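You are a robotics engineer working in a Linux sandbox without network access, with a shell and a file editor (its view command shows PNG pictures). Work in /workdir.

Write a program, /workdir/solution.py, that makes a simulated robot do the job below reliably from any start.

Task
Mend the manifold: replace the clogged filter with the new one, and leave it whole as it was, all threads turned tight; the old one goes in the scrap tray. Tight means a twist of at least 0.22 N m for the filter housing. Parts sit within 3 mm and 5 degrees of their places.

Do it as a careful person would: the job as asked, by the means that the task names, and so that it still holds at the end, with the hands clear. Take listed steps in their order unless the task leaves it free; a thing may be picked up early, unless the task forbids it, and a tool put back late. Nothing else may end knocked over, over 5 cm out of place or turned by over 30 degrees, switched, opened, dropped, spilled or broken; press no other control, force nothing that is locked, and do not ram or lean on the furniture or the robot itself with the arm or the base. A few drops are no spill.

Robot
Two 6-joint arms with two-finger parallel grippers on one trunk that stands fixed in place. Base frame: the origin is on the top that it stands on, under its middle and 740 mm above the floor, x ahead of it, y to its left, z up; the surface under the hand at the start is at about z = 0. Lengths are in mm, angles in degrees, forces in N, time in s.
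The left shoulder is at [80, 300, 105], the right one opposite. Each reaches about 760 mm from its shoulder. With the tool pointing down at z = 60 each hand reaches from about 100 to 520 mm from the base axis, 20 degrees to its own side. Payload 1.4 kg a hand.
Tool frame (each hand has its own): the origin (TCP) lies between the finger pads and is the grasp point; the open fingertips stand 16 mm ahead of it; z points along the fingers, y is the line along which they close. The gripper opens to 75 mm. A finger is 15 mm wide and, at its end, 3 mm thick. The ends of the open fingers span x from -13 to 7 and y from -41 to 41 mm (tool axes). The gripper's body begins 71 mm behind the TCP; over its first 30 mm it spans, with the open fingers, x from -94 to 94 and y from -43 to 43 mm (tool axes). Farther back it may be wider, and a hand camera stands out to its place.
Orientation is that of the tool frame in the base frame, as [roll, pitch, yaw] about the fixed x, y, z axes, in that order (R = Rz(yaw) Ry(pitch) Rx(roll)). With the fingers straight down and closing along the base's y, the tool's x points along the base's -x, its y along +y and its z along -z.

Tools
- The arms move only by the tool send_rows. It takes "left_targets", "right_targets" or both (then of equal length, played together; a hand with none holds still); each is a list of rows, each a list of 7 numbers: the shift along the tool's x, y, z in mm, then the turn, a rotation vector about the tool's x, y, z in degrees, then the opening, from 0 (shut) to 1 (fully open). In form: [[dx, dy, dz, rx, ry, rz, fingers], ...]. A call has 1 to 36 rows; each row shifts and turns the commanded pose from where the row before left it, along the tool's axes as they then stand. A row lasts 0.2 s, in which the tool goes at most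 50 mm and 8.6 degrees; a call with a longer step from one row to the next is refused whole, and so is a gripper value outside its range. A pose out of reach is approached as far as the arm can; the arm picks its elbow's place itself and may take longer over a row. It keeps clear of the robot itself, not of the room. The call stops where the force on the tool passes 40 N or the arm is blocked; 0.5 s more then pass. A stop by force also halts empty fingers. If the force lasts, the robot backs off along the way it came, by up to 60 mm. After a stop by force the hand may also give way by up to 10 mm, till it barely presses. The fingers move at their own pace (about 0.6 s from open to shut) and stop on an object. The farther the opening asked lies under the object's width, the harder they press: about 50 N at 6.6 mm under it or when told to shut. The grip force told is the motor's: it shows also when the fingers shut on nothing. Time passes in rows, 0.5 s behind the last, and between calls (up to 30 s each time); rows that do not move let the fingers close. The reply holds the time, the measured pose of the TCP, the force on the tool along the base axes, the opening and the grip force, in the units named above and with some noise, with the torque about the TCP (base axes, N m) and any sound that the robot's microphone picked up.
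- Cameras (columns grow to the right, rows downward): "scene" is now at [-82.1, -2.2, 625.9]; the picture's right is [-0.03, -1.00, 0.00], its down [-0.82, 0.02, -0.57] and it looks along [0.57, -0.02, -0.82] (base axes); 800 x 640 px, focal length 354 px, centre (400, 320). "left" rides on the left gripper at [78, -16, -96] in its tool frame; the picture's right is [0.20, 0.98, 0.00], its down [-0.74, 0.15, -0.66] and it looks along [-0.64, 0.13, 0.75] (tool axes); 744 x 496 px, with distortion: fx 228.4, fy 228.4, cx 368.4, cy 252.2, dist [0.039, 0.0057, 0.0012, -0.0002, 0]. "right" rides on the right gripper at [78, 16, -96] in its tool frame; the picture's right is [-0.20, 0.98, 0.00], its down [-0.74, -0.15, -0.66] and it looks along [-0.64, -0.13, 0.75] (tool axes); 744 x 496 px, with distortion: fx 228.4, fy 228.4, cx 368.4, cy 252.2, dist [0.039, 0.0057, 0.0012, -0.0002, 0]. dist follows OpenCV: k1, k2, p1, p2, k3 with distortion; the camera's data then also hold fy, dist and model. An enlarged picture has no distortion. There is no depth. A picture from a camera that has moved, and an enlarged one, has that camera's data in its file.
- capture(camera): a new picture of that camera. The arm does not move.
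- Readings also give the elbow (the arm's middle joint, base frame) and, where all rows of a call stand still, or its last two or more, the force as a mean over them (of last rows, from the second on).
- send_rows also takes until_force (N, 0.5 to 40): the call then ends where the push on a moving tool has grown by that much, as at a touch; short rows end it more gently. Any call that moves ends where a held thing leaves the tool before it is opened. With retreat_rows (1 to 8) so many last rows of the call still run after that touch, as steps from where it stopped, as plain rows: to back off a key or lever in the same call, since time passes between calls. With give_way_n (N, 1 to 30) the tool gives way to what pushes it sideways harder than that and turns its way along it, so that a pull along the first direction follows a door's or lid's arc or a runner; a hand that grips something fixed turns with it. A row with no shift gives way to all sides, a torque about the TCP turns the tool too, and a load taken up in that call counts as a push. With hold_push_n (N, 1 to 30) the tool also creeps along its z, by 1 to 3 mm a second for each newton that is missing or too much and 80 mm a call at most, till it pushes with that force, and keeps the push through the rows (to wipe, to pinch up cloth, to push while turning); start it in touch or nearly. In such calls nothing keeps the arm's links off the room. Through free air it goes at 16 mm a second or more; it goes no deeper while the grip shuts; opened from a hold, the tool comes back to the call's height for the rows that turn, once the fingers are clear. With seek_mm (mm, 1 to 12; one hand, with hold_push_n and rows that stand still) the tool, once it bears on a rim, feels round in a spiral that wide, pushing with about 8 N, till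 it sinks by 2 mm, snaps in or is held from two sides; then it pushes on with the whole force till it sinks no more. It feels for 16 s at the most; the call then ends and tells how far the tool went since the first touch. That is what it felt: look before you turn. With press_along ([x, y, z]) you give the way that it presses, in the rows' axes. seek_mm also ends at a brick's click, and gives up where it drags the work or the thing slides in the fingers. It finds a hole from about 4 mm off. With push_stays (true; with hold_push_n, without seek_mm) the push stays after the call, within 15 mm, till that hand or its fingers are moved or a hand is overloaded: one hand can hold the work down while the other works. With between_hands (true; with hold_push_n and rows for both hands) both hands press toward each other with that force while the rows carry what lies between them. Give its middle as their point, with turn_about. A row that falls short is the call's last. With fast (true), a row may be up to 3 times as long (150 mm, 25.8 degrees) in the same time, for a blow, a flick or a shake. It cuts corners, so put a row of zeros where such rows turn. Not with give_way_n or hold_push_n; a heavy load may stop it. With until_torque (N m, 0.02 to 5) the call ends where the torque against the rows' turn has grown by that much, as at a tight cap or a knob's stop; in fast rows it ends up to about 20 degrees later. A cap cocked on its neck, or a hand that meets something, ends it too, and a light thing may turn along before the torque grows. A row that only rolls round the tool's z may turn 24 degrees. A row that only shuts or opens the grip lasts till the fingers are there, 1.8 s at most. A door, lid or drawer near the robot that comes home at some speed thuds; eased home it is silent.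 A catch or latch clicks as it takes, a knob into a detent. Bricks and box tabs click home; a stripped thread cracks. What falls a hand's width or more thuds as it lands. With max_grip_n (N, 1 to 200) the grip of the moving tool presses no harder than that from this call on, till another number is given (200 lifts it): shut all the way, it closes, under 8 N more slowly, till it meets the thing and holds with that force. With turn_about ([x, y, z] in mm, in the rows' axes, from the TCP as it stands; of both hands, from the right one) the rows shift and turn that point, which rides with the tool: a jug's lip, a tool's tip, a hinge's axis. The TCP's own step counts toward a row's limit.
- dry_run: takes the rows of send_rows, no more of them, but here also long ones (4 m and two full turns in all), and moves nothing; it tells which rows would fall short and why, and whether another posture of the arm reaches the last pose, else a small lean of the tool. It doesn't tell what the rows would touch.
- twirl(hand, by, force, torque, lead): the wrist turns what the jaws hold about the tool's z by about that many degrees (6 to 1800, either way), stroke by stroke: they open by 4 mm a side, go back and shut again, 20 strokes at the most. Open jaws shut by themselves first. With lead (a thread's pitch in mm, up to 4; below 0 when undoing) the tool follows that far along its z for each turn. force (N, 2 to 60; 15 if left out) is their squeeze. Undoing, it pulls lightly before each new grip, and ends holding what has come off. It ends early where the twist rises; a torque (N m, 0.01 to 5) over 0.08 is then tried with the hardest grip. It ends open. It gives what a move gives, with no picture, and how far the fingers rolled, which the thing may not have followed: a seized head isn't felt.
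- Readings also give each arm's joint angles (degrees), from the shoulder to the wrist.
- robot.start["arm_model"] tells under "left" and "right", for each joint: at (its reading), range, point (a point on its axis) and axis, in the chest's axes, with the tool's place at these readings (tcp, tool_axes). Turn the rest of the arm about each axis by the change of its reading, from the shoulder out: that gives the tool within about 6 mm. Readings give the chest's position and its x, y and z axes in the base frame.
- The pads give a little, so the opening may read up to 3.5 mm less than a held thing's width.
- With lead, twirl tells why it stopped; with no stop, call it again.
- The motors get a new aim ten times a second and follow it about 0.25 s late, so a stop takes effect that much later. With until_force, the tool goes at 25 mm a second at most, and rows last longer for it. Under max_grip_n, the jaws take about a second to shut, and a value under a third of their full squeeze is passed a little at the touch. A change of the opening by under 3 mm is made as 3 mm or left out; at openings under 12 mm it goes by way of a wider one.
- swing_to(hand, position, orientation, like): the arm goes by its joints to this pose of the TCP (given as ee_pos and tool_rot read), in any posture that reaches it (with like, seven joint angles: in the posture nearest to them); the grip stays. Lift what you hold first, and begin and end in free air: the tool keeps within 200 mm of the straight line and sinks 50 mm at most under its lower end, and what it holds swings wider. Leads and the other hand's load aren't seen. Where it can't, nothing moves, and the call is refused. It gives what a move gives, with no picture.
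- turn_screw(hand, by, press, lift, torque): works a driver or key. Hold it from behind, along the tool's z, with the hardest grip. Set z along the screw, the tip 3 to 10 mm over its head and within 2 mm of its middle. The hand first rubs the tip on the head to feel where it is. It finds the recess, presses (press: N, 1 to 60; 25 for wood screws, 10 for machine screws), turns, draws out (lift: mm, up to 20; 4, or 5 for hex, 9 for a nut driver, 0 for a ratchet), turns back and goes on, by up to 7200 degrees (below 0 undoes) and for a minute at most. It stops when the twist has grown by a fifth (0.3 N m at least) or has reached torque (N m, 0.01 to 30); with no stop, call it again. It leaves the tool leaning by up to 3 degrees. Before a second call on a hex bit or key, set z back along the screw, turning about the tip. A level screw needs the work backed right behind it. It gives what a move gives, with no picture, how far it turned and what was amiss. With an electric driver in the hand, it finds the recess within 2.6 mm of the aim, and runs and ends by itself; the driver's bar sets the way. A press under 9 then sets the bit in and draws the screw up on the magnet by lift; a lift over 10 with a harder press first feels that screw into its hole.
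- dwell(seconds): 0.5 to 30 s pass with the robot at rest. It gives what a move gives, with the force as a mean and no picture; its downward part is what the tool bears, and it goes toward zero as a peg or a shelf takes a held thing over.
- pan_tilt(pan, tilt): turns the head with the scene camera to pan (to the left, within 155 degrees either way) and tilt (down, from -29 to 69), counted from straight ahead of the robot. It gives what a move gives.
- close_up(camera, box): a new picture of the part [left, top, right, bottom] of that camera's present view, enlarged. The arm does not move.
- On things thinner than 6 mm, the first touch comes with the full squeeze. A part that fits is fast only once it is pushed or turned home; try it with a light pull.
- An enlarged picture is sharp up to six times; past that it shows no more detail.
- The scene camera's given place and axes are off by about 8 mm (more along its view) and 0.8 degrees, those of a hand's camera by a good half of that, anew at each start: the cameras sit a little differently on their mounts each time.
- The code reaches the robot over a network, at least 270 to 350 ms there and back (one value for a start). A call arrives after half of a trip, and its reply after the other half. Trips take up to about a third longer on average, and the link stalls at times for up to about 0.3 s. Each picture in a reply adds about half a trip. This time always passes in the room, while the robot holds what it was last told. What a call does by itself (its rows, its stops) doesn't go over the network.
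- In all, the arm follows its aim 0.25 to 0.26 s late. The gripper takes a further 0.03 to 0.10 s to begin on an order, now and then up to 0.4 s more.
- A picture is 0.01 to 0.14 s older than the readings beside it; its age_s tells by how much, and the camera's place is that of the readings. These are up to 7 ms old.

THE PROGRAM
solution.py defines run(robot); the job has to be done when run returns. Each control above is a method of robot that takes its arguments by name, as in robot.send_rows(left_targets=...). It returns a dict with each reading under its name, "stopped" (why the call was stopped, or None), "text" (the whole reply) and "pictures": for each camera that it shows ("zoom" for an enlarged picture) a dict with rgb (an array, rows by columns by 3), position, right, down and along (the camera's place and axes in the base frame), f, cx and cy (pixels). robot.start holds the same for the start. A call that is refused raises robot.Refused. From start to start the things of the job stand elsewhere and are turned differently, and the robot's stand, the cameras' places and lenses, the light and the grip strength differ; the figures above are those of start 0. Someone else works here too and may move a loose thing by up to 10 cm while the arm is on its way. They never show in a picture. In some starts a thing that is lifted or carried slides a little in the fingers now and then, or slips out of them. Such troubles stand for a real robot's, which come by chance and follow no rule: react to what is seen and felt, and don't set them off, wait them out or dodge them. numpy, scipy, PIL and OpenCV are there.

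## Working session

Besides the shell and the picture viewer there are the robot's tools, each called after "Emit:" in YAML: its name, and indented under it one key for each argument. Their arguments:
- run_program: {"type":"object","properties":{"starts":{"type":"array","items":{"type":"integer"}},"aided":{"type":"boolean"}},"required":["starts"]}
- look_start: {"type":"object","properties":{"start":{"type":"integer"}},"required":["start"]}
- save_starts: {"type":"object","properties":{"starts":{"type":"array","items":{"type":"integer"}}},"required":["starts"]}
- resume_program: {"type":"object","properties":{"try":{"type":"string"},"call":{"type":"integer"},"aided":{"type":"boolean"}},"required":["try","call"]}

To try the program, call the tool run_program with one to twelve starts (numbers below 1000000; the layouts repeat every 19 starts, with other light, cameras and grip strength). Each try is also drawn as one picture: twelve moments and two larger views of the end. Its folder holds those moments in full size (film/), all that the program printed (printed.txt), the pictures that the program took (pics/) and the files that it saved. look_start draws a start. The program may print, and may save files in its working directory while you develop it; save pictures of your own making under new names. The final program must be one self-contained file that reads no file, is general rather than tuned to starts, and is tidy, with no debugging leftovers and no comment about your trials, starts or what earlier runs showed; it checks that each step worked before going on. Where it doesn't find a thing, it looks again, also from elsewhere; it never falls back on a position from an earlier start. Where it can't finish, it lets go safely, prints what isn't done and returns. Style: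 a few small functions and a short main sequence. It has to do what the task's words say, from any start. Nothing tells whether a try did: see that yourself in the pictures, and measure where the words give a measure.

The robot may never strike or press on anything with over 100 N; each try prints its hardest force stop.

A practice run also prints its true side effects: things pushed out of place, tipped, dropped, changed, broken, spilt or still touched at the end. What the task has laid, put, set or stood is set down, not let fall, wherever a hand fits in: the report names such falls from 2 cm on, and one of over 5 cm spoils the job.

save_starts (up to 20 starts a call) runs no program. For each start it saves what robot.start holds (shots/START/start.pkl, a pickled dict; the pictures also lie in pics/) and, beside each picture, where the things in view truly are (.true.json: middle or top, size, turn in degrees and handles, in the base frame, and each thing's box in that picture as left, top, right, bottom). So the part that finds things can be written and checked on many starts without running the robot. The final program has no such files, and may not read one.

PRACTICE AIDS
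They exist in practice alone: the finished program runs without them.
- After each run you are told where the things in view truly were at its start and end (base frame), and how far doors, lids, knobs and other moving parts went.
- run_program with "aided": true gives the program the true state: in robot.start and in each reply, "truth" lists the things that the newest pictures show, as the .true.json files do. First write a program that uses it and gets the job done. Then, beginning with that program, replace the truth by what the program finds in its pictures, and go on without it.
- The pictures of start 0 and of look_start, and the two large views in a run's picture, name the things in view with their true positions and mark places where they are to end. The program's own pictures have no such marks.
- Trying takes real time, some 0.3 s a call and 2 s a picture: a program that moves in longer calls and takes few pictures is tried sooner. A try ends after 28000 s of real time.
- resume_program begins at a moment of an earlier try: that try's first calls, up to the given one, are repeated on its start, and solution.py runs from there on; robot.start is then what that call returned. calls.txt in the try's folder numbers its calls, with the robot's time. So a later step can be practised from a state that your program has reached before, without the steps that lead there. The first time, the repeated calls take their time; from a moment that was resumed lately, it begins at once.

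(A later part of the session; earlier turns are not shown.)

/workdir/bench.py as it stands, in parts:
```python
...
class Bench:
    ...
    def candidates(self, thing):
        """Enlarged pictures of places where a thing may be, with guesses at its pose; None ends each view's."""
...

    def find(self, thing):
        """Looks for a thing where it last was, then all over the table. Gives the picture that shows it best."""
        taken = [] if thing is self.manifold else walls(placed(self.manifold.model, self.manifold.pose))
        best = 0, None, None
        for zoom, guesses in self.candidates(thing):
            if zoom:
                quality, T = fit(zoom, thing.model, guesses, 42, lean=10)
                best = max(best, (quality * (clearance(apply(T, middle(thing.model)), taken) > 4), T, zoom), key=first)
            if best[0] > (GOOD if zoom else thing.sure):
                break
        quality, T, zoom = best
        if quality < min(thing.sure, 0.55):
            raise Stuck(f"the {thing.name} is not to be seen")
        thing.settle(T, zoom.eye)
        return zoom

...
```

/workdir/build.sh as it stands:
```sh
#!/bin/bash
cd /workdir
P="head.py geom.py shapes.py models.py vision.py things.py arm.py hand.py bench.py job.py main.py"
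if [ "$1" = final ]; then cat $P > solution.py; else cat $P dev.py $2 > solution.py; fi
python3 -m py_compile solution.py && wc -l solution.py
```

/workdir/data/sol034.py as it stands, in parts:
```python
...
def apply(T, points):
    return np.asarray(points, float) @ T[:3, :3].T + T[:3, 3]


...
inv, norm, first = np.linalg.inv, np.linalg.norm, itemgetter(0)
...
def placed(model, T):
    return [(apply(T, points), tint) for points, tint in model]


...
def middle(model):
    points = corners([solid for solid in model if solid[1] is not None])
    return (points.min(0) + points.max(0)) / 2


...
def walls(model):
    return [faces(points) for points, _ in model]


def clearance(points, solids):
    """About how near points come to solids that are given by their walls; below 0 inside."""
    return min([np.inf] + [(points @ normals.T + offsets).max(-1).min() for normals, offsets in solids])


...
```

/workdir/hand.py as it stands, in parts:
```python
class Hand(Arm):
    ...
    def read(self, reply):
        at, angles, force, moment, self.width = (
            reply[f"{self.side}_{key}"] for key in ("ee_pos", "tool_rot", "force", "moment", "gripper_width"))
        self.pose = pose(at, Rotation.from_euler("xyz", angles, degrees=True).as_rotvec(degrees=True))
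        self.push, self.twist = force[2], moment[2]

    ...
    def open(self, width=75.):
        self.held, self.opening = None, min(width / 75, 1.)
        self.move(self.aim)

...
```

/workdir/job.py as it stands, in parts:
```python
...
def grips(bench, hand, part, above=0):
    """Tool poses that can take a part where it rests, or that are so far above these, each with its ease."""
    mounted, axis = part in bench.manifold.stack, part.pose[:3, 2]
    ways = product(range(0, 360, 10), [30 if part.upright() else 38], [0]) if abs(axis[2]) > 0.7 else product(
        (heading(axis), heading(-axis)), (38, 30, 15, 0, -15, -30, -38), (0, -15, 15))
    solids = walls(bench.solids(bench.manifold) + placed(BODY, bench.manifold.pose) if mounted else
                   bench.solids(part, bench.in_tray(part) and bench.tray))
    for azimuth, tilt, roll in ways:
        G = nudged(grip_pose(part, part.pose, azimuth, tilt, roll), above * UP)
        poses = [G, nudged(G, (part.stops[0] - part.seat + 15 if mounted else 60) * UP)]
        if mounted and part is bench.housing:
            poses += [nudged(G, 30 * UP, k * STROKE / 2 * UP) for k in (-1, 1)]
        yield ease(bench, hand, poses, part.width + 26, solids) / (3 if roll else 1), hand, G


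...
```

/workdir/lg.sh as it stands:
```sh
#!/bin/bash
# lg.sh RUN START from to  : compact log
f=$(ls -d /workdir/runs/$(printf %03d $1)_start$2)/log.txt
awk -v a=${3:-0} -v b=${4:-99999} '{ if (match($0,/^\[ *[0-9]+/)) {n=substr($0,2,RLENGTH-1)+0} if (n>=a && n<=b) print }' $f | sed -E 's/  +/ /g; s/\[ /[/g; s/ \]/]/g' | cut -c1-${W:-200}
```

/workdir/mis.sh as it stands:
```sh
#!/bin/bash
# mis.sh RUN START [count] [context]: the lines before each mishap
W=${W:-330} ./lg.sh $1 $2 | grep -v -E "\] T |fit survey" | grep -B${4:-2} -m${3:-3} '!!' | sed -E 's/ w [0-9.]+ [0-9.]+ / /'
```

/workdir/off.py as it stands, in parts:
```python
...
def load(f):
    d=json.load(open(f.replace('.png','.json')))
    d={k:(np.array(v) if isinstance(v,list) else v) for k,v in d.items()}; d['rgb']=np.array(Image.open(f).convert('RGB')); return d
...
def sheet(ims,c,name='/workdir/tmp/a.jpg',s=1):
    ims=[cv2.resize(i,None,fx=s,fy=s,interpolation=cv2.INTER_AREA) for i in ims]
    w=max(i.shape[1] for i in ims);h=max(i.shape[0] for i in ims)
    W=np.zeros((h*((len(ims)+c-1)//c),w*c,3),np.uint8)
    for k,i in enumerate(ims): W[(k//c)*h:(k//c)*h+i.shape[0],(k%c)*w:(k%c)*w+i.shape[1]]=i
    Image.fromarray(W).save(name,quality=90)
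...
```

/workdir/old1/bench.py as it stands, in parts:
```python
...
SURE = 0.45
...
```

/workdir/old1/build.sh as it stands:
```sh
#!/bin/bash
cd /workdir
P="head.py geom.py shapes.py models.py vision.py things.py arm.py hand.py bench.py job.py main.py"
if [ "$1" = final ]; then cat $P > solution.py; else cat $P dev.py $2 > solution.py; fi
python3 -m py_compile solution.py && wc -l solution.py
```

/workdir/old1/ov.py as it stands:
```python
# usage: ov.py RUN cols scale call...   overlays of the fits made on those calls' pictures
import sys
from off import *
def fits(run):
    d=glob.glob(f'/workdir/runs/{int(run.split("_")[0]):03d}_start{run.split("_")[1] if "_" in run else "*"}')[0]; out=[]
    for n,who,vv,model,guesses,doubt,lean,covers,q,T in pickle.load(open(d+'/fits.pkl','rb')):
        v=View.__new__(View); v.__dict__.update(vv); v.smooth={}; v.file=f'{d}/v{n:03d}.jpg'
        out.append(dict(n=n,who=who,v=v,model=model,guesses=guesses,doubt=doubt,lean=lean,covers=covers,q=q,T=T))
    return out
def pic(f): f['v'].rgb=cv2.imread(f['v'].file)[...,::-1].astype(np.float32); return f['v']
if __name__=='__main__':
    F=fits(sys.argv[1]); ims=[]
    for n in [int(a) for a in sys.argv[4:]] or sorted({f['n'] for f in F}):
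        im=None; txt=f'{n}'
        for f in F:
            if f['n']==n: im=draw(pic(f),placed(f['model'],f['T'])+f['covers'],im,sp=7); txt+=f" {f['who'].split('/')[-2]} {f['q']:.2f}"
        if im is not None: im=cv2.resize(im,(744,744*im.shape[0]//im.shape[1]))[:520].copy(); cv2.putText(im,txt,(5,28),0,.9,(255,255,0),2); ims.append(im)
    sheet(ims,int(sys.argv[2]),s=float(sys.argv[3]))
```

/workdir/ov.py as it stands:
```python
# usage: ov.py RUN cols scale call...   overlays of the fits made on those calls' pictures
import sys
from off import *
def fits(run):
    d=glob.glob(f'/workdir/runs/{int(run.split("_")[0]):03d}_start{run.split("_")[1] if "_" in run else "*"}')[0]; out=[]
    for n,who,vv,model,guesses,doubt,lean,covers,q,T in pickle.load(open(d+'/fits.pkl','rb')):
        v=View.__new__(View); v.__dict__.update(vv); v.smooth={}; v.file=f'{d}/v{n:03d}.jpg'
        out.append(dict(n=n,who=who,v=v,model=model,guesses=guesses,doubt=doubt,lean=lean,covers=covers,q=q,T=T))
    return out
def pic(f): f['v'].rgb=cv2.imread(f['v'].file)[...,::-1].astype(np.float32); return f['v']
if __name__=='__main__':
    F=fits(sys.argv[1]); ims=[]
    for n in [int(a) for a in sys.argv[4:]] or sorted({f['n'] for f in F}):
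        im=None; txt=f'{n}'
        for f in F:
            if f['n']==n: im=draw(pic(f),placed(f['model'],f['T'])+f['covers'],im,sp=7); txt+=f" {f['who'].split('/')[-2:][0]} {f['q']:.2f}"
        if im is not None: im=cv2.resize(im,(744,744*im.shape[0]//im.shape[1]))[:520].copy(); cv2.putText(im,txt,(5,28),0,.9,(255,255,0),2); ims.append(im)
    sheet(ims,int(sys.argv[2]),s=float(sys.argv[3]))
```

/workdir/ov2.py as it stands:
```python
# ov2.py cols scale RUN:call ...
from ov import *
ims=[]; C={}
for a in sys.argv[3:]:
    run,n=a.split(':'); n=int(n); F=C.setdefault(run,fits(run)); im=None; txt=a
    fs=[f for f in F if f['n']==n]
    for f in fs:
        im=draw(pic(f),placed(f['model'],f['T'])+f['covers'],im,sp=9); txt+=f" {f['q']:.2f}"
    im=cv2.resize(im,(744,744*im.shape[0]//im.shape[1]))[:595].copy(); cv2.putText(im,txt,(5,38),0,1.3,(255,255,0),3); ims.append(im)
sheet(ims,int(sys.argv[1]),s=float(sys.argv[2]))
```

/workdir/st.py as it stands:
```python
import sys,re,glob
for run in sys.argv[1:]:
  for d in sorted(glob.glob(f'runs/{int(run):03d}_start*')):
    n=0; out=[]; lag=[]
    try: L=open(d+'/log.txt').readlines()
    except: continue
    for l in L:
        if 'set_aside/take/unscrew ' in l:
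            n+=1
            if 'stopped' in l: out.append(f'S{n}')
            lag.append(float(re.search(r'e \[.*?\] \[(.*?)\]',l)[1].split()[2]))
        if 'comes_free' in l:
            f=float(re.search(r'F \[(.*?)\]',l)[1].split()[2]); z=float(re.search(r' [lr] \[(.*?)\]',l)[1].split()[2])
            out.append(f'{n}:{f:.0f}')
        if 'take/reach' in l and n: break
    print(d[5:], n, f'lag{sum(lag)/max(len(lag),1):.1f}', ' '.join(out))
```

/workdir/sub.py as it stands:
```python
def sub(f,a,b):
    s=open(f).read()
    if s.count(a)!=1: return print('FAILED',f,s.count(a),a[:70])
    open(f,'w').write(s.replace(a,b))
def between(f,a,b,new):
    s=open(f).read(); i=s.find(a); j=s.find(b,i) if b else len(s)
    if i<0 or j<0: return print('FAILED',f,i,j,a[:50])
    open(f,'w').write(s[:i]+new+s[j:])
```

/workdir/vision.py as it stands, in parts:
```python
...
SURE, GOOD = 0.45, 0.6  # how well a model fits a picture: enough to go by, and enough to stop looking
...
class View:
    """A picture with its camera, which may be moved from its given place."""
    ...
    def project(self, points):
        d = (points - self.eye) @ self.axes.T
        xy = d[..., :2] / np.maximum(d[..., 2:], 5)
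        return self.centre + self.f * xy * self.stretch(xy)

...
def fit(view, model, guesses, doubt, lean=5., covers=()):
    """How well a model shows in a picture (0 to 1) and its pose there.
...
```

```bash
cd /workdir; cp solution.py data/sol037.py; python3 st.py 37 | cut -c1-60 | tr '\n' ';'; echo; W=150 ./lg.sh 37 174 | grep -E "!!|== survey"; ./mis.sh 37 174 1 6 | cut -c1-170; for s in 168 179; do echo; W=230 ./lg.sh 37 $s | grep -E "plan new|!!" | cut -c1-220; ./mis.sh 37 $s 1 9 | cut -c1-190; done
```

```text
037_start167 16 lag-1.9 16:-2;037_start168 16 lag-1.2 16:-3;037_start169 16 lag0.1 16:-4;037_start170 17 lag-2.5 16:-15 16:4 17:-3;037_start171 16 lag1.0 16:-4;037_start172 16 lag-1.7 16:-4;037_start173 16 lag0.3 16:-3;037_start174 16 lag-2.0 16:-4;037_start175 16 lag-0.3 16:-4;037_start176 17 lag-2.5 16:-15 16:3 17:-4;037_start177 16 lag-2.3 16:-4;037_start179 16 lag0.8 16:-3;
[6 8.5] == survey ['old', 'stopper', 'housing'] unsure None held [None, None]
[104 236.5] == survey ['old', 'stopper'] unsure None held [None, None]
[171 591.7] == survey ['old'] unsure None held [None, None]
[237 889.7] == survey [] unsure None held [None, None]
[327 1236.3] == survey ['new'] unsure None held [None, None]
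[414 1617.7] == survey ['new', 'stopper'] unsure None held [None, None]
[445 1860.8] !! Looking again: the housing is not where it was.
[445 1860.8] == survey ['new', 'stopper'] unsure housing held [None, None]
[523 2028.7] == survey ['new', 'stopper', 'housing'] unsure None held [None, None]
[615 2227.8] == survey ['new', 'stopper', 'housing'] unsure None held [None, None]
[620 2234.8] !! The manifold is mended.
[441 1855.4] go_over/go_over/travel l [261. 440.5 220.3] e [0.1 0.2 0.3] [-0. 0.6 0.3] F [0.6 0.1 1.8] M [-2 -2 5] 
[442 1858.5] close_in/go_over/travel r [423. -242.6 125.5] e [-2. -0.6 1.6] [0.3 -0.4 0.3] F [-1.5 0.5 0.] M [2 0 3] 
[443 1859.5] close_in/go_over/travel r [424. -242.2 124.8] e [-1. -0.2 4.6] [0.4 -0.6 0.3] F [-1.8 -0.2 -1.] M [3 1 1] 
[444 1860.8] take/close_in/open r [424.2 -242.5 124.7] e [-0.8 -0.5 4.5] [0.2 -0.6 0.] F [-1. 0. 0.4] M [1 5 1] 
[445 1860.8] fit take/close_in/see housing q=0.25 d=35 [387.7 -200.7 21.5] moved [-23. 33.6 -18.9] axis [48.6 -17.6 -24.7]
[445 1860.8] fit take/close_in/see housing q=0.29 d=45 [390.4 -201.1 19.8] moved [-20.3 33.2 -20.6] axis [50.8 -14.5 -22.3]
[445 1860.8] !! Looking again: the housing is not where it was.

[186 396.4] plan new filter 1.8s None
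[186 396.4] plan new filter 6.9s ('right', '[391.3 -223.1 26.7] z[14.7 2.1 -55.3] x[-54.8 -7.8 -14.8] m31', '[327.2 -452.3 20.] z[-10.7 -10.3 -55.3] x[39.8 38.4 -14.8] m11')
[224 461.6] plan new filter 6.3s ('right', '[327.7 -458.9 28.4] z[26.6 23.2 -45.2] x[34.1 29.6 35.3] m20', '[342.6 -118.5 57.5] z[-16.9 41.9 -35.3] x[13.2 -32.7 -45.2] m16')
[241 493.8] !! Looking again: the right hand was held up.
[249 499.8] plan new filter 6.8s ('right', '[325.3 -460.9 26.6] z[26.6 23.2 -45.2] x[-34.1 -29.6 -35.3] m23', '[342.2 -116.6 60.7] z[-19.8 40.6 -35.3] x[-15.5 31.7 45.2] m19')
[295 575.0] plan new filter 1.9s ('right', '[344.3 -118.5 63.9] z[24.8 14.3 -49.6] x[-43. -24.8 -28.6] m20', '[276.5 14.8 132.3] z[16. 23.8 -49.6] x[-27.7 -41.1 -28.7] m32')
[573 1008.2] !! The manifold is mended.
[233 486.1] take/close_in/reach r [324.9 -460.2 23.6] e [2.4 0.7 8.8] [0.2 -1.7 -0.4] F [-0.4 2.2 4.2] M [-37 14 -16] 
[234 487.1] take/close_in/reach r [324.7 -460.9 23.7] e [3.2 1.3 10.5] [0.9 -1.7 -0.4] F [0.7 2.2 5.3] M [-48 18 -18] 
[235 487.1] fit take/close_in/see filter q=0.76 d=6 [339.1 -443.4 13.3] moved [-1.1 2.6 -1.4] axis [-42.2 -38.7 -1.2]
[236 488.6] take/close_in/reach r [324. -462. 23.1] e [4.4 -2. 13.5] [-0.5 -1.1 -0.2] F [-0.5 -0.1 10.2] M [-100 57 -25] 
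[237 489.6] take/close_in/reach r [323.7 -461.7 24.8] e [5.5 -4.7 18.6] [-1.5 -1.9 -0.2] F [-1.8 0.3 9.7] M [-96 56 -23] 
[238 490.6] take/close_in/reach r [323.5 -461.1 24.9] e [6.4 -6.9 23.7] [-2.4 -3. 0.1] F [-3.4 2.6 15.3] M [-153 80 -47] 
[239 491.6] take/close_in/reach r [323.6 -461.1 24.7] e [7.4 -9.1 28.6] [-3. -4. 0.2] F [-4.2 2.8 17.4] M [-182 96 -49] 
[240 492.6] take/close_in/reach r [323.6 -461.3 24.1] e [8.4 -11.4 32.9] [-3.7 -5. 0.3] F [-5.6 1.9 22.1] M [-218 120 -62] 
[241 493.8] close_in/reach/held_up r [323.2 -461.4 26.9] e [-0.4 -0.1 2.8] [0.2 -0.1 -0.] F [-0.5 1.9 2.3] M [-30 17 -11] 
[241 493.8] !! Looking again: the right hand was held up.

[201 399.1] plan new filter 1.2s None
[201 399.1] plan new filter 5.4s ('right', '[444.7 -249.1 21.] z[14.8 -1. -55.3] x[-55.2 3.6 -14.8] m35', '[327.2 -460.3 20.] z[-10.7 -10.3 -55.3] x[39.8 38.4 -14.8] m12')
[246 468.6] plan new filter 6.1s ('right', '[314.7 -435. 28.1] z[25.5 24.4 -45.2] x[32.6 31.2 35.3] m15', '[233.1 123. 57.5] z[44.7 6.3 -35.3] x[-34.9 -4.9 -45.2] m14')
[264 504.6] !! Looking again: the right hand was held up.
[272 510.8] plan new filter 7.6s ('right', '[312.2 -436.9 26.6] z[25.5 24.3 -45.2] x[-32.7 -31.2 -35.3] m17', '[247.9 -447. 60.7] z[36.5 26.5 -35.3] x[28.5 20.7 45.2] m12')
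[318 584.1] plan new filter 1.0s ('right', '[262.2 -416.7 59.3] z[-5. -28.2 -49.6] x[8.6 48.9 -28.6] m13', '[184. -11.7 131.6] z[12.6 25.8 -49.6] x[-21.8 -44.6 -28.6] m29')
[609 1074.3] !! The manifold is mended.
[256 495.9] take/close_in/reach r [311.2 -455.1 19.1] e [3.7 -7.8 9.3] [-1.9 -1.7 0.3] F [0.3 -0.1 8.3] M [-87 37 -5] 
[257 495.9] fit take/close_in/see filter q=0.92 d=6 [326.1 -436.2 10.1] moved [-0.6 1.7 -0.5] axis [-41.6 -39.4 0.4]
[258 497.6] take/close_in/reach r [311.8 -454.2 19.1] e [5.4 -10.7 11.1] [-3. -1.9 0.6] F [-2. -1.3 10.2] M [-107 52 -16] 
[259 498.7] take/close_in/reach r [311.7 -454.3 19.5] e [7.1 -13.2 13.4] [-3.9 -2.5 0.7] F [-2. -1.2 9.6] M [-100 47 -19] 
[260 499.8] take/close_in/reach r [311.6 -454.3 19.2] e [8.8 -15.7 15.3] [-4.9 -3. 0.7] F [-2.5 -1.7 13.] M [-136 67 -24] 
[261 500.8] take/close_in/reach r [311.1 -454.2 19.2] e [10. -18.2 17.2] [-5.8 -4. 0.7] F [-1.7 -0.2 12.3] M [-134 63 -11] 
[262 502.1] take/close_in/reach r [311.1 -454.3 19.4] e [11.2 -20.6 19.4] [-6.4 -4.7 0.7] F [-3.9 -2.2 14.7] M [-170 80 -32] 
[263 503.2] take/close_in/reach r [311. -454.2 19.1] e [12.3 -23. 21.2] [-7. -5.3 0.7] F [-4.6 -1.6 16.6] M [-179 80 -27] 
[264 504.6] close_in/reach/held_up r [312.4 -454.7 21.8] e [1.4 -0.5 2.8] [-0.1 -0.5 0.2] F [-0.2 0.8 3.4] M [-39 18 -3] 
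[264 504.6] !! Looking again: the right hand was held up.
```

```bash
cd /workdir && W=170 ./lg.sh 37 174 104 135 | grep -E "fit|T " | cut -c1-150 | head -24; W=170 ./lg.sh 37 174 414 441 | grep -E "housing" | cut -c1-150 | sort -t= -k2 -r | head -4; W=170 ./lg.sh 37 174 445 462 | grep -E "housing" | cut -c1-150 | head; ls runs/037_start168/film runs/037_start168/pics | head -30
```

```text
[107 243.1] T filhou[174,14,52]y-79t0
[108 243.1] fit survey/find mani q=0.61 d=42 [329.4 -31.1 136.7] moved [-2.1 -0.3 -0.2] axis [-1. -0. 57.3]
[109 243.1] fit survey/find tray q=0.84 d=42 [276.7 262.2 13.1] moved [0.9 0.5 -1.4] axis [2.8 -0.3 57.2]
[110 243.1] fit survey/find filter q=0.97 d=42 [351.1 -245.4 44.3] moved [-1. 0.6 1.3] axis [0.8 0. 57.3]
[111 243.1] fit survey/find housing q=0.48 d=42 [179.4 6.5 53.7] moved [-1.3 -2.8 -6.8] axis [0.1 0.9 57.3]
[112 243.1] fit survey/find housing q=0.52 d=42 [184.3 6.3 43.3] moved [-31.7 -1.7 -8.7] axis [1.3 0.7 57.3]
[113 243.1] fit survey/find housing q=0.34 d=42 [129.7 -534.8 34.4] moved [13.7 -34.8 -17.6] axis [-28.5 41.4 -27.4]
[114 243.1] fit survey/find housing q=0.23 d=42 [106. 423.1 48.9] moved [18. -20.9 -3.1] axis [20.7 41.9 -33.2]
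[115 243.1] fit survey/find housing q=0.43 d=42 [294.7 -60.8 23.6] moved [-29.3 -0.8 -28.4] axis [-13.6 55.6 2.2]
[116 243.1] fit survey/find housing q=0.40 d=42 [516.6 -45.7 29.2] moved [-19.4 -5.7 -22.8] axis [-5.5 57. -1.7]
[117 243.1] fit survey/find housing q=0.31 d=42 [416.5 106.8 31.2] moved [-23.5 -33.2 -20.8] axis [-27.6 44.8 22.7]
[120 344.7] fit survey/find housing q=0.51 d=42 [178.1 6.9 56.3] moved [-2.6 -2.5 -4.2] axis [-0.1 0.6 57.3]
[121 344.7] fit survey/find housing q=0.52 d=42 [181.8 6.6 48.7] moved [-38.2 -1.4 -3.3] axis [0.8 0.5 57.3]
[122 344.7] fit survey/find housing q=0.29 d=42 [378.4 443.4 56.4] moved [2.4 3.4 4.4] axis [-39.3 -31.4 -27.4]
[123 344.7] fit survey/find housing q=0.34 d=42 [544.8 486.3 51.1] moved [8.8 -9.7 -0.9] axis [-55.3 -14. 5.6]
[124 344.7] fit survey/find housing q=0.34 d=42 [128.1 -530.9 35.9] moved [12.1 -30.9 -16.1] axis [-28.3 41.2 -28.]
[125 344.7] fit survey/find housing q=0.30 d=42 [75.2 295. 26.6] moved [-12.8 -1. -25.4] axis [54.7 16.7 -3.3]
[126 344.7] fit survey/find housing q=0.33 d=42 [509.6 332.5 17.4] moved [-26.4 -7.5 -34.6] axis [-56.2 -11. -0.9]
[128 344.7] fit survey/find housing q=0.00 d=42 [180.7 9.4 60.5] moved [0. 0. 0.] axis [-0.5 -1.3 57.3]
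[129 344.7] fit survey/find housing q=0.36 d=42 [315.1 -25.5 105.2] moved [11.1 2.5 53.2] axis [-1.3 5.1 57.1]
[130 344.7] fit survey/find housing q=0.39 d=42 [515.2 -42.8 13.9] moved [-20.8 9.2 -38.1] axis [-8.3 56.7 1.5]
[131 344.7] fit survey/find housing q=0.52 d=42 [271.5 71.8 70.] moved [-24.5 -0.2 18.] axis [56.8 6.2 -4.4]
[440 1706.8] fit survey/find housing q=0.63 d=42 [398.4 -208.4 61.] moved [18.4 -84.4 9.] axis [45.7 -24.7 -24.1]
[429 1706.8] fit survey/find housing q=0.57 d=42 [177.2 7.1 58.1] moved [0.6 0.4 -1.9] axis [-0.3 0.5 57.3]
[421 1624.5] fit survey/find housing q=0.54 d=42 [185.8 6.6 39.7] moved [-30.2 -1.4 -12.3] axis [1.8 0.7 57.3]
[430 1706.8] fit survey/find housing q=0.53 d=42 [180.9 6.9 50.2] moved [-39.1 -1.1 -1.8] axis [0.6 0.5 57.3]
[445 1860.8] fit take/close_in/see housing q=0.25 d=35 [387.7 -200.7 21.5] moved [-23. 33.6 -18.9] axis [48.6 -17.6 -24.7]
[445 1860.8] fit take/close_in/see housing q=0.29 d=45 [390.4 -201.1 19.8] moved [-20.3 33.2 -20.6] axis [50.8 -14.5 -22.3]
[445 1860.8] !! Looking again: the housing is not where it was.
[445 1860.8] == survey ['new', 'stopper'] unsure housing held [None, None]
[449 1867.7] fit survey housing q=0.17 d=12 [339.1 -40. 111.8] moved [5.9 -9.6 -1.3] axis [-4.2 -1.9 57.1]
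[451 1867.7] fit survey/find housing q=0.17 d=42 [417. -198.9 56.] moved [7.9 34.1 5.9] axis [51.9 -17.3 -17.1]
[452 1867.7] fit survey/find housing q=0.52 d=42 [184.9 6.6 41.6] moved [-31.1 -1.4 -10.4] axis [1.5 0.6 57.3]
[453 1867.7] fit survey/find housing q=0.36 d=42 [134.2 -538.7 33.8] moved [14.2 -38.7 -18.2] axis [-28.9 42.2 -25.9]
[454 1867.7] fit survey/find housing q=0.25 d=42 [111. 427.9 50.5] moved [19. -20.1 -1.5] axis [21.6 42.8 -31.5]
[455 1867.7] fit survey/find housing q=0.42 d=42 [294.3 -60.6 24.8] moved [-29.7 -12.6 -27.2] axis [-13.3 55.7 0.9]
runs/037_start168/film:
00_0s.png
01_56s.png
02_95s.png
03_163s.png
04_226s.png
05_305s.png
06_419s.png
07_554s.png
08_686s.png
09_815s.png
10_953s.png
11_1011s.png

runs/037_start168/pics:
000_left.json
000_left.png
000_right.json
000_right.png
000_scene.json
000_scene.png
001_zoom.json
001_zoom.png
003_zoom.json
003_zoom.png
004_zoom.json
004_zoom.png
007_zoom.json
007_zoom.png
008_scene.json
```

View /workdir/runs/037_start168/film.png

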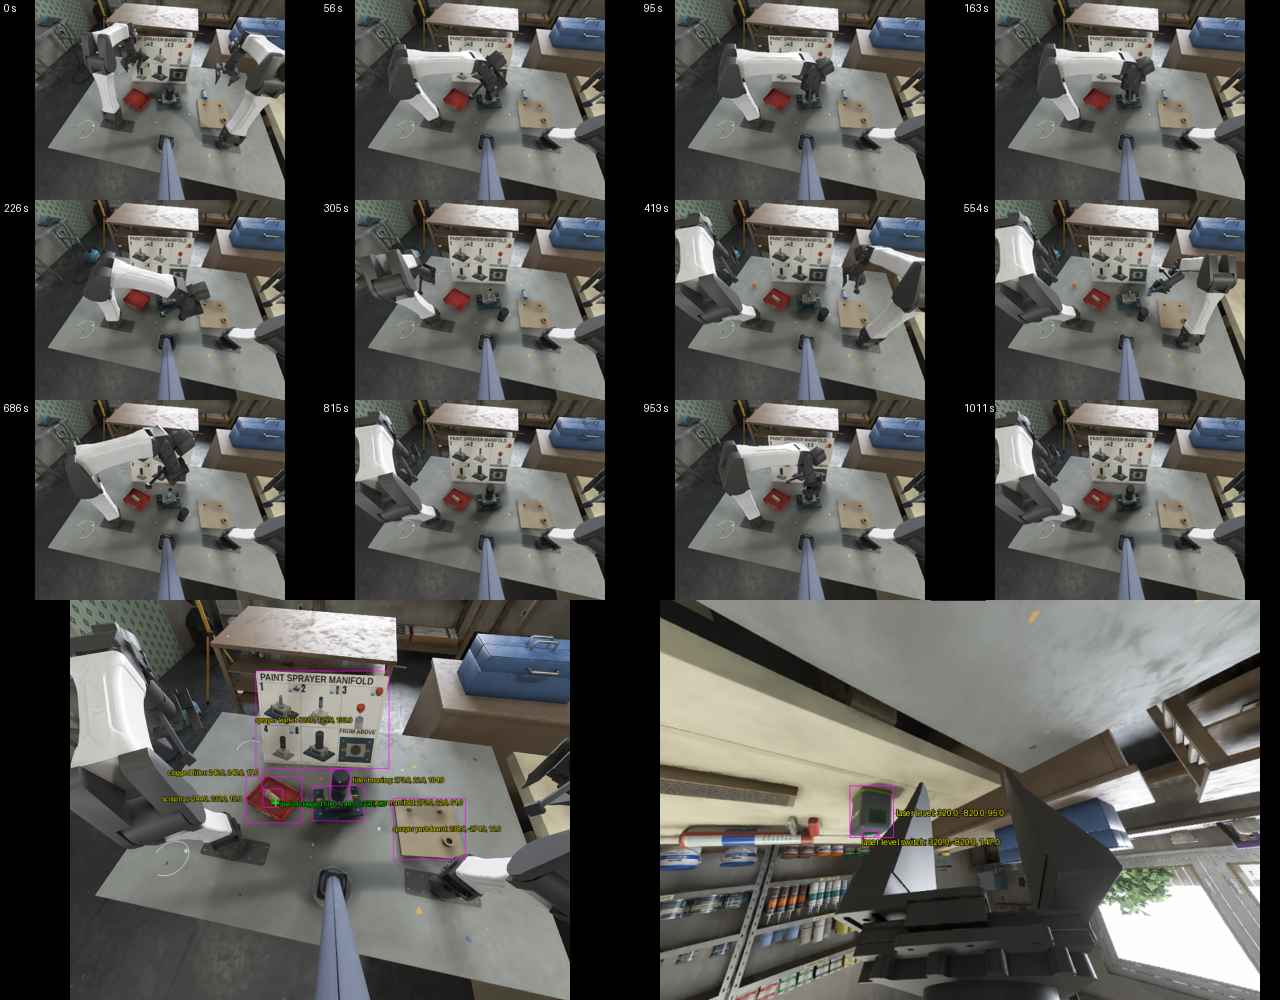

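```bash
cd /workdir && cat > t37.py <<'EOF'
exec(open('off.py').read())
ims=[]
for n in (16,8,0,5):
    v=View(load(f'shots/{n}/pics/000_scene.png')); im=v.rgb.astype(np.uint8).copy()
    for y,c in ((-500,(0,255,0)),(-560,(255,0,0)),(-620,(0,0,255)),(500,(0,255,0)),(560,(255,0,0)),(620,(0,0,255))):
        p=v.project(np.array([[x,y,0.] for x in (0,265,600)])).astype(np.int32); cv2.polylines(im,[p],False,c,1); cv2.circle(im,tuple(p[1]),3,c,-1)
    ims.append(im[100:560])
sheet(ims,2,'/workdir/tmp/b.jpg')
EOF
python3 t37.py; python3 ov2.py 3 0.6 37_174:111 37_174:112 37_174:440 37_174:429 37_174:131 37_174:108
```

```text
(no output)
```

View /workdir/tmp/b.jpg

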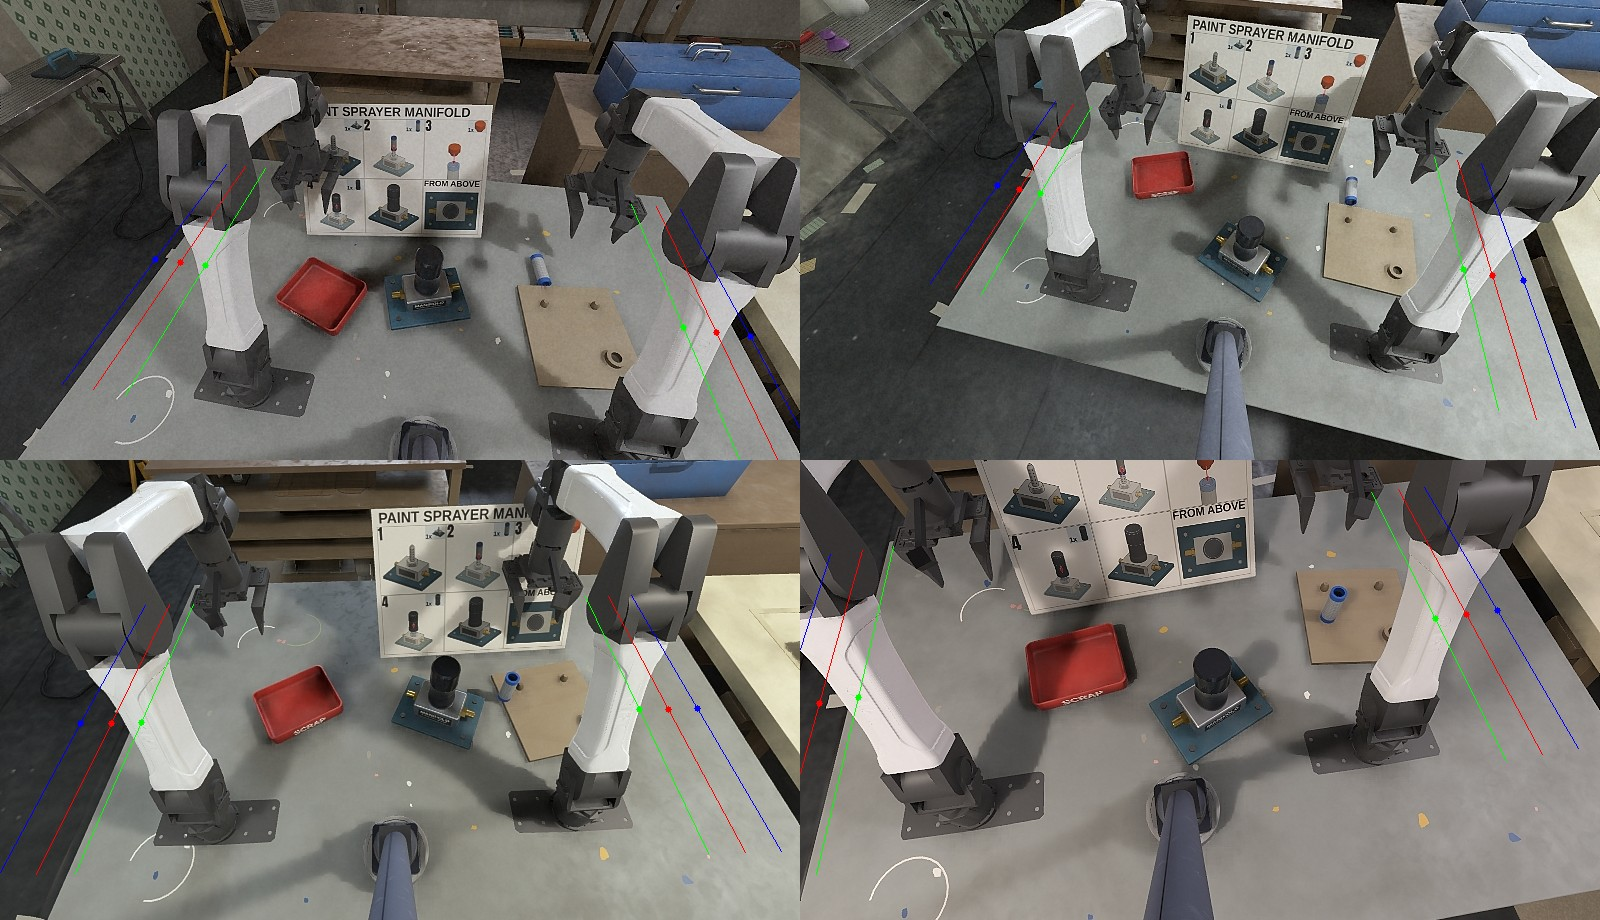

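View /workdir/tmp/a.jpg

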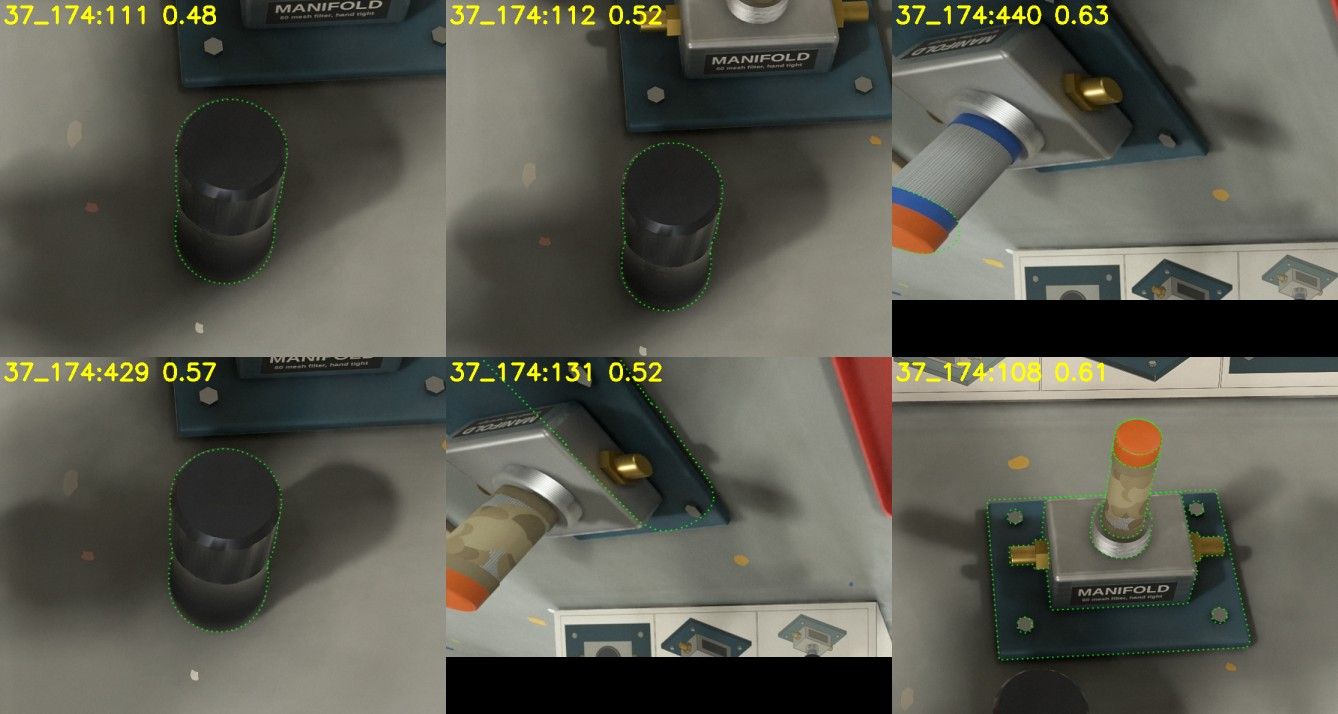

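```bash
cd /workdir && cat > ed.py <<'EOF'
from sub import *
sub('job.py','(38, 30, 15, 0, -15, -30, -38)','(38, 30, 15, 0, -15, -30)')
between('bench.py','    def find(self, thing):','            if best[0] > (GOOD','''    def weight(self, thing, T, zoom):
        """How much a fit at T counts: nothing inside the manifold or off the picture, more where the thing last was."""
        centre, manifold, last = apply(T, middle(thing.model)), self.manifold, thing.pose
        taken = [] if thing is manifold else walls(placed(manifold.model, manifold.pose))
        if clearance(centre, taken) < 4 or np.abs(zoom.project(centre) / zoom.size - 0.5).max() > 0.5:
            return 0
        stayed = last is not None and norm(apply(T - last, middle(thing.model))) < 35 and T[:3, 2] @ last[:3, 2] > 0.95
        return GOOD / SURE if stayed else 1

    def find(self, thing):
        """Looks for a thing where it last was, then all over the table. Gives the picture that shows it best."""
        best = 0, None, None
        for zoom, guesses in self.candidates(thing):
            if zoom:
                quality, T = fit(zoom, thing.model, guesses, 42, lean=10)
                best = max(best, (quality * self.weight(thing, T, zoom), T, zoom), key=first)
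''')
EOF
python3 ed.py; sed -n '/def weight/,/return zoom/p' bench.py; cat sum18.sh; (time python3 t18.py 8 16) 2>&1 | cut -c1-200 | tail -40
```

```text
    def weight(self, thing, T, zoom):
        """How much a fit at T counts: nothing inside the manifold or off the picture, more where the thing last was."""
        centre, manifold, last = apply(T, middle(thing.model)), self.manifold, thing.pose
        taken = [] if thing is manifold else walls(placed(manifold.model, manifold.pose))
        if clearance(centre, taken) < 4 or np.abs(zoom.project(centre) / zoom.size - 0.5).max() > 0.5:
            return 0
        stayed = last is not None and norm(apply(T - last, middle(thing.model))) < 35 and T[:3, 2] @ last[:3, 2] > 0.95
        return GOOD / SURE if stayed else 1

    def find(self, thing):
        """Looks for a thing where it last was, then all over the table. Gives the picture that shows it best."""
        best = 0, None, None
        for zoom, guesses in self.candidates(thing):
            if zoom:
                quality, T = fit(zoom, thing.model, guesses, 42, lean=10)
                best = max(best, (quality * self.weight(thing, T, zoom), T, zoom), key=first)
            if best[0] > (GOOD if zoom else thing.sure):
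                break
        quality, T, zoom = best
        if quality < min(thing.sure, 0.55):
            raise Stuck(f"the {thing.name} is not to be seen")
        thing.settle(T, zoom.eye)
        return zoom
cat tmp/o1.txt tmp/o2.txt | grep -E "^layout|down (hou|sto|new)|take new|Error|Stuck|low -[6-9]" | sed -E 's/ short 0//; s/lean 0 \[[^]]*\]//; s/ +/ /g; s/\. / /g; s/\.\]/]/g' | awk '/^layout/{printf "\n%s",$0;next}{printf " |%s",$0}' | sed -E 's/travel (.) hub=True margin/H/g; s/ level [0-9]+ rows [0-9]+//g; s/ t30//g; s/filter //g; s/down //g; s/ 0\]/]/g' | cut -c1-400
      travel l hub=True margin 5 low -54 level 215 rows 30
   down old filter [373. 195.  16.] lean 60 [375 244 49.] az-82 t30 m30
   take new filter r [ 443 -248  20.] az-12 t15 m35 short 0
   down new filter [ 368. -443.   14.] lean 90 [ 326 -474  20.] az-111 t15 m7
   take new filter r [ 319 -479  19.] az71 t38 m22 short 0
      travel r hub=True margin 5 low -31 level 217 rows 57
   down new filter [248. 112.   0.] lean 0 [243 112 61.] az-70 t52 m19
   take new filter l [244 112 59.] az46 t30 m11 short 0
   on   new filter [186 -7 125.] az4 t30 m31
   take stopper r [ 319 -103  29.] az-7 t30 m12 short 0
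   on   stopper [185 -17 156.] az-2 t30 m32
   take housing l [339 53 71.] az2 t30 m29 short 0
   on   housing [187 -9 129.] az4 t30 m32
   tighten r [188 -13 129.] az14 t30 m29 31
   time 27
layout 16 [273.  22.]
   take housing l [272 23 129.] az3 t30 m35 short 0
   down housing [340. 440.   0.] lean 0 [338 439 71.] az-3 t30 m16
   take stopper l [269 27 156.] az3 t30 m38 short 0
   down stopper [172. -84.   0.] lean 0 [170 -78 29.] az2 t30 m27
   take old filter l [270 25 125.] az3 t30 m33 short 0
      travel l hub=True margin 5 low -81 level 215 rows 24
   down old filter [259. 258.  16.] lean 60 [235 216 49.] az86 t30 m9
      travel l hub=False margin 6 low -21 level 156 rows 25
   take new filter r [ 390 -218  20.] az-6 t15 m30 short 0
   down new filter [ 365. -416.   14.] lean 90 [ 327 -452  20.] az-106 t15 m11
   take new filter r [ 322 -458  19.] az75 t38 m22 short 0
   down new filter [ 340. -440.    0.] lean 0 [ 336 -444  61.] az71 t52 m23
   take new filter r [ 336 -438  59.] az-3 t30 m13 short 0
   on   new filter [271 18 125.] az-1 t30 m32
   take stopper l [170 -78 29.] az4 t30 m25 short 0
   on   stopper [270 27 156.] az-4 t30 m38
   take housing l [338 439 71.] az3 t30 m16 short 0
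   on   housing [272 23 129.] az-3 t30 m35
   tighten l [272 23 129.] az3 t30 m35 32
   time 25

real	0m53.282s
user	0m52.742s
sys	0m0.159s
```

```bash
cd /workdir && cat t30.py | cut -c1-400; (time python3 t30.py) 2>&1 | cut -c1-170 | tail -50
```

```text
exec(open('t29.py').read().split("if __name__")[0])
cs=((0,'stopper',396,-402,180,0),(0,'stopper',323,-127,90,75),(4,'stopper',360,-50,180,0),(7,'stopper',386,20,56,131),(7,'stopper',269,32,90,88),(5,'new',330,-50,90,20),(10,'housing',300,-200,90,10),(3,'housing',200,150,90,60))
for c in cs[int(sys.argv[1])::2]: trial(*c)
Traceback (most recent call last):
  File "/workdir/t30.py", line 3, in <module>
    for c in cs[int(sys.argv[1])::2]: trial(*c)
                    ~~~~~~~~^^^
IndexError: list index out of range

real	0m0.391s
user	0m0.561s
sys	0m0.020s
```

```bash
cd /workdir && (python3 t30.py 0 > tmp/o1.txt 2>&1 & python3 t30.py 1 > tmp/o2.txt 2>&1; wait); cat tmp/o1.txt tmp/o2.txt | grep -v travel | sed -E 's/ short 0//; s/ +/ /g' | cut -c1-110 | head -70; ./build.sh dev
```

```text
case 0 stopper 396 -402 180 0
 take stopper r [ 389 -404 19.] az38 t38 m12
 down stopper [186. 82. 18.] lean 105 [190 81 24.] az-83 t37 m13
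 take stopper r [206 76 25.] az75 t33 m8
 down stopper [192. 81. 2.] lean 20 [189 83 26.] az-83 t40 m13
 take stopper r [194 74 29.] az-0 t30 m29
 on stopper [256 -98 156.] az2 t30 m29
case 4 stopper 360 -50 180 0
 take stopper r [355 -55 19.] az0 t38 m14
 down stopper [ 342. -124. 18.] lean 105 [ 339 -121 24.] az91 t37 m25
 take stopper r [ 333 -112 23.] az-91 t15 m32
 down stopper [ 330. -120. 5.] lean 45 [ 333 -118 22.] az-2 t30 m11
 take stopper l [ 342 -111 25.] az-60 t19 m16
 down stopper [ 220. -108. 0.] lean 0 [ 214 -109 24.] az73 t41 m20
 take stopper l [ 216 -103 29.] az19 t30 m28
 on stopper [266 39 156.] az4 t30 m38
case 7 stopper 269 32 90 88
 take stopper l [271 44 24.] az-60 t40 m23
 down stopper [313. 19. 2.] lean 20 [315 22 27.] az-61 t32 m16
 take stopper r [309 7 21.] az21 t30 m28
 down stopper [312. 16. 0.] lean 0 [313 14 24.] az73 t26 m27
 take stopper l [310 22 29.] az-22 t30 m24
 on stopper [184 36 156.] az1 t30 m30
case 10 housing 300 -200 90 10
 take housing r [ 318 -197 24.] az-12 t15 m16
 down housing [137. -21. 25.] lean 90 [184 -73 24.] az-109 t15 m8
 take housing r [187 -76 24.] az71 t30 m12
 down housing [172. -60. 0.] lean 0 [171 -59 74.] az67 t60 m12
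 take housing l [171 -58 71.] az3 t30 m30
 on housing [314 24 123.] az-1 t30 m35
case 0 stopper 323 -127 90 75
 take stopper r [ 325 -127 26.] az86 t21 m31
 down stopper [ 348. -465. 13.] lean 90 [ 341 -473 26.] az-104 t15 m13
 take stopper r [ 335 -477 22.] az77 t30 m27
 down stopper [169. 10. 2.] lean 20 [168 8 22.] az-31 t40 m5
 take stopper l [177 16 23.] az-72 t30 m19
 down stopper [324. 40. 0.] lean 0 [318 41 22.] az37 t26 m28
 take stopper l [318 40 29.] az45 t30 m28
 on stopper [257 -87 156.] az-1 t30 m27
case 7 stopper 386 20 56 131
 take stopper l [379 28 21.] az-9 t30 m34
 down stopper [312. 16. 0.] lean 0 [313 18 24.] az-60 t26 m13
 take stopper l [310 22 29.] az-22 t30 m24
 on stopper [184 36 156.] az1 t30 m30
case 5 new 330 -50 90 20
 take new filter r [347 -44 20.] az-22 t15 m34
 down new filter [317. -39. 14.] lean 90 [333 -89 20.] az-110 t15 m8
 take new filter r [336 -96 19.] az72 t38 m29
 down new filter [328. -72. 0.] lean 0 [329 -77 61.] az60 t52 m18
 take new filter r [325 -75 59.] az-0 t30 m21
 on new filter [153 -68 125.] az4 t30 m17
case 3 housing 200 150 90 60
 take housing l [211 169 25.] az101 t15 m10
 down housing [388. 419. 25.] lean 90 [320 449 25.] az126 t15 m23
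 take housing l [320 449 24.] az-54 t30 m15
 down housing [172. 28. 0.] lean 0 [171 27 74.] az-64 t60 m14
 take housing r [171 26 71.] az-1 t30 m23
 on housing [325 -28 123.] az2 t30 m31
1362 solution.py
```

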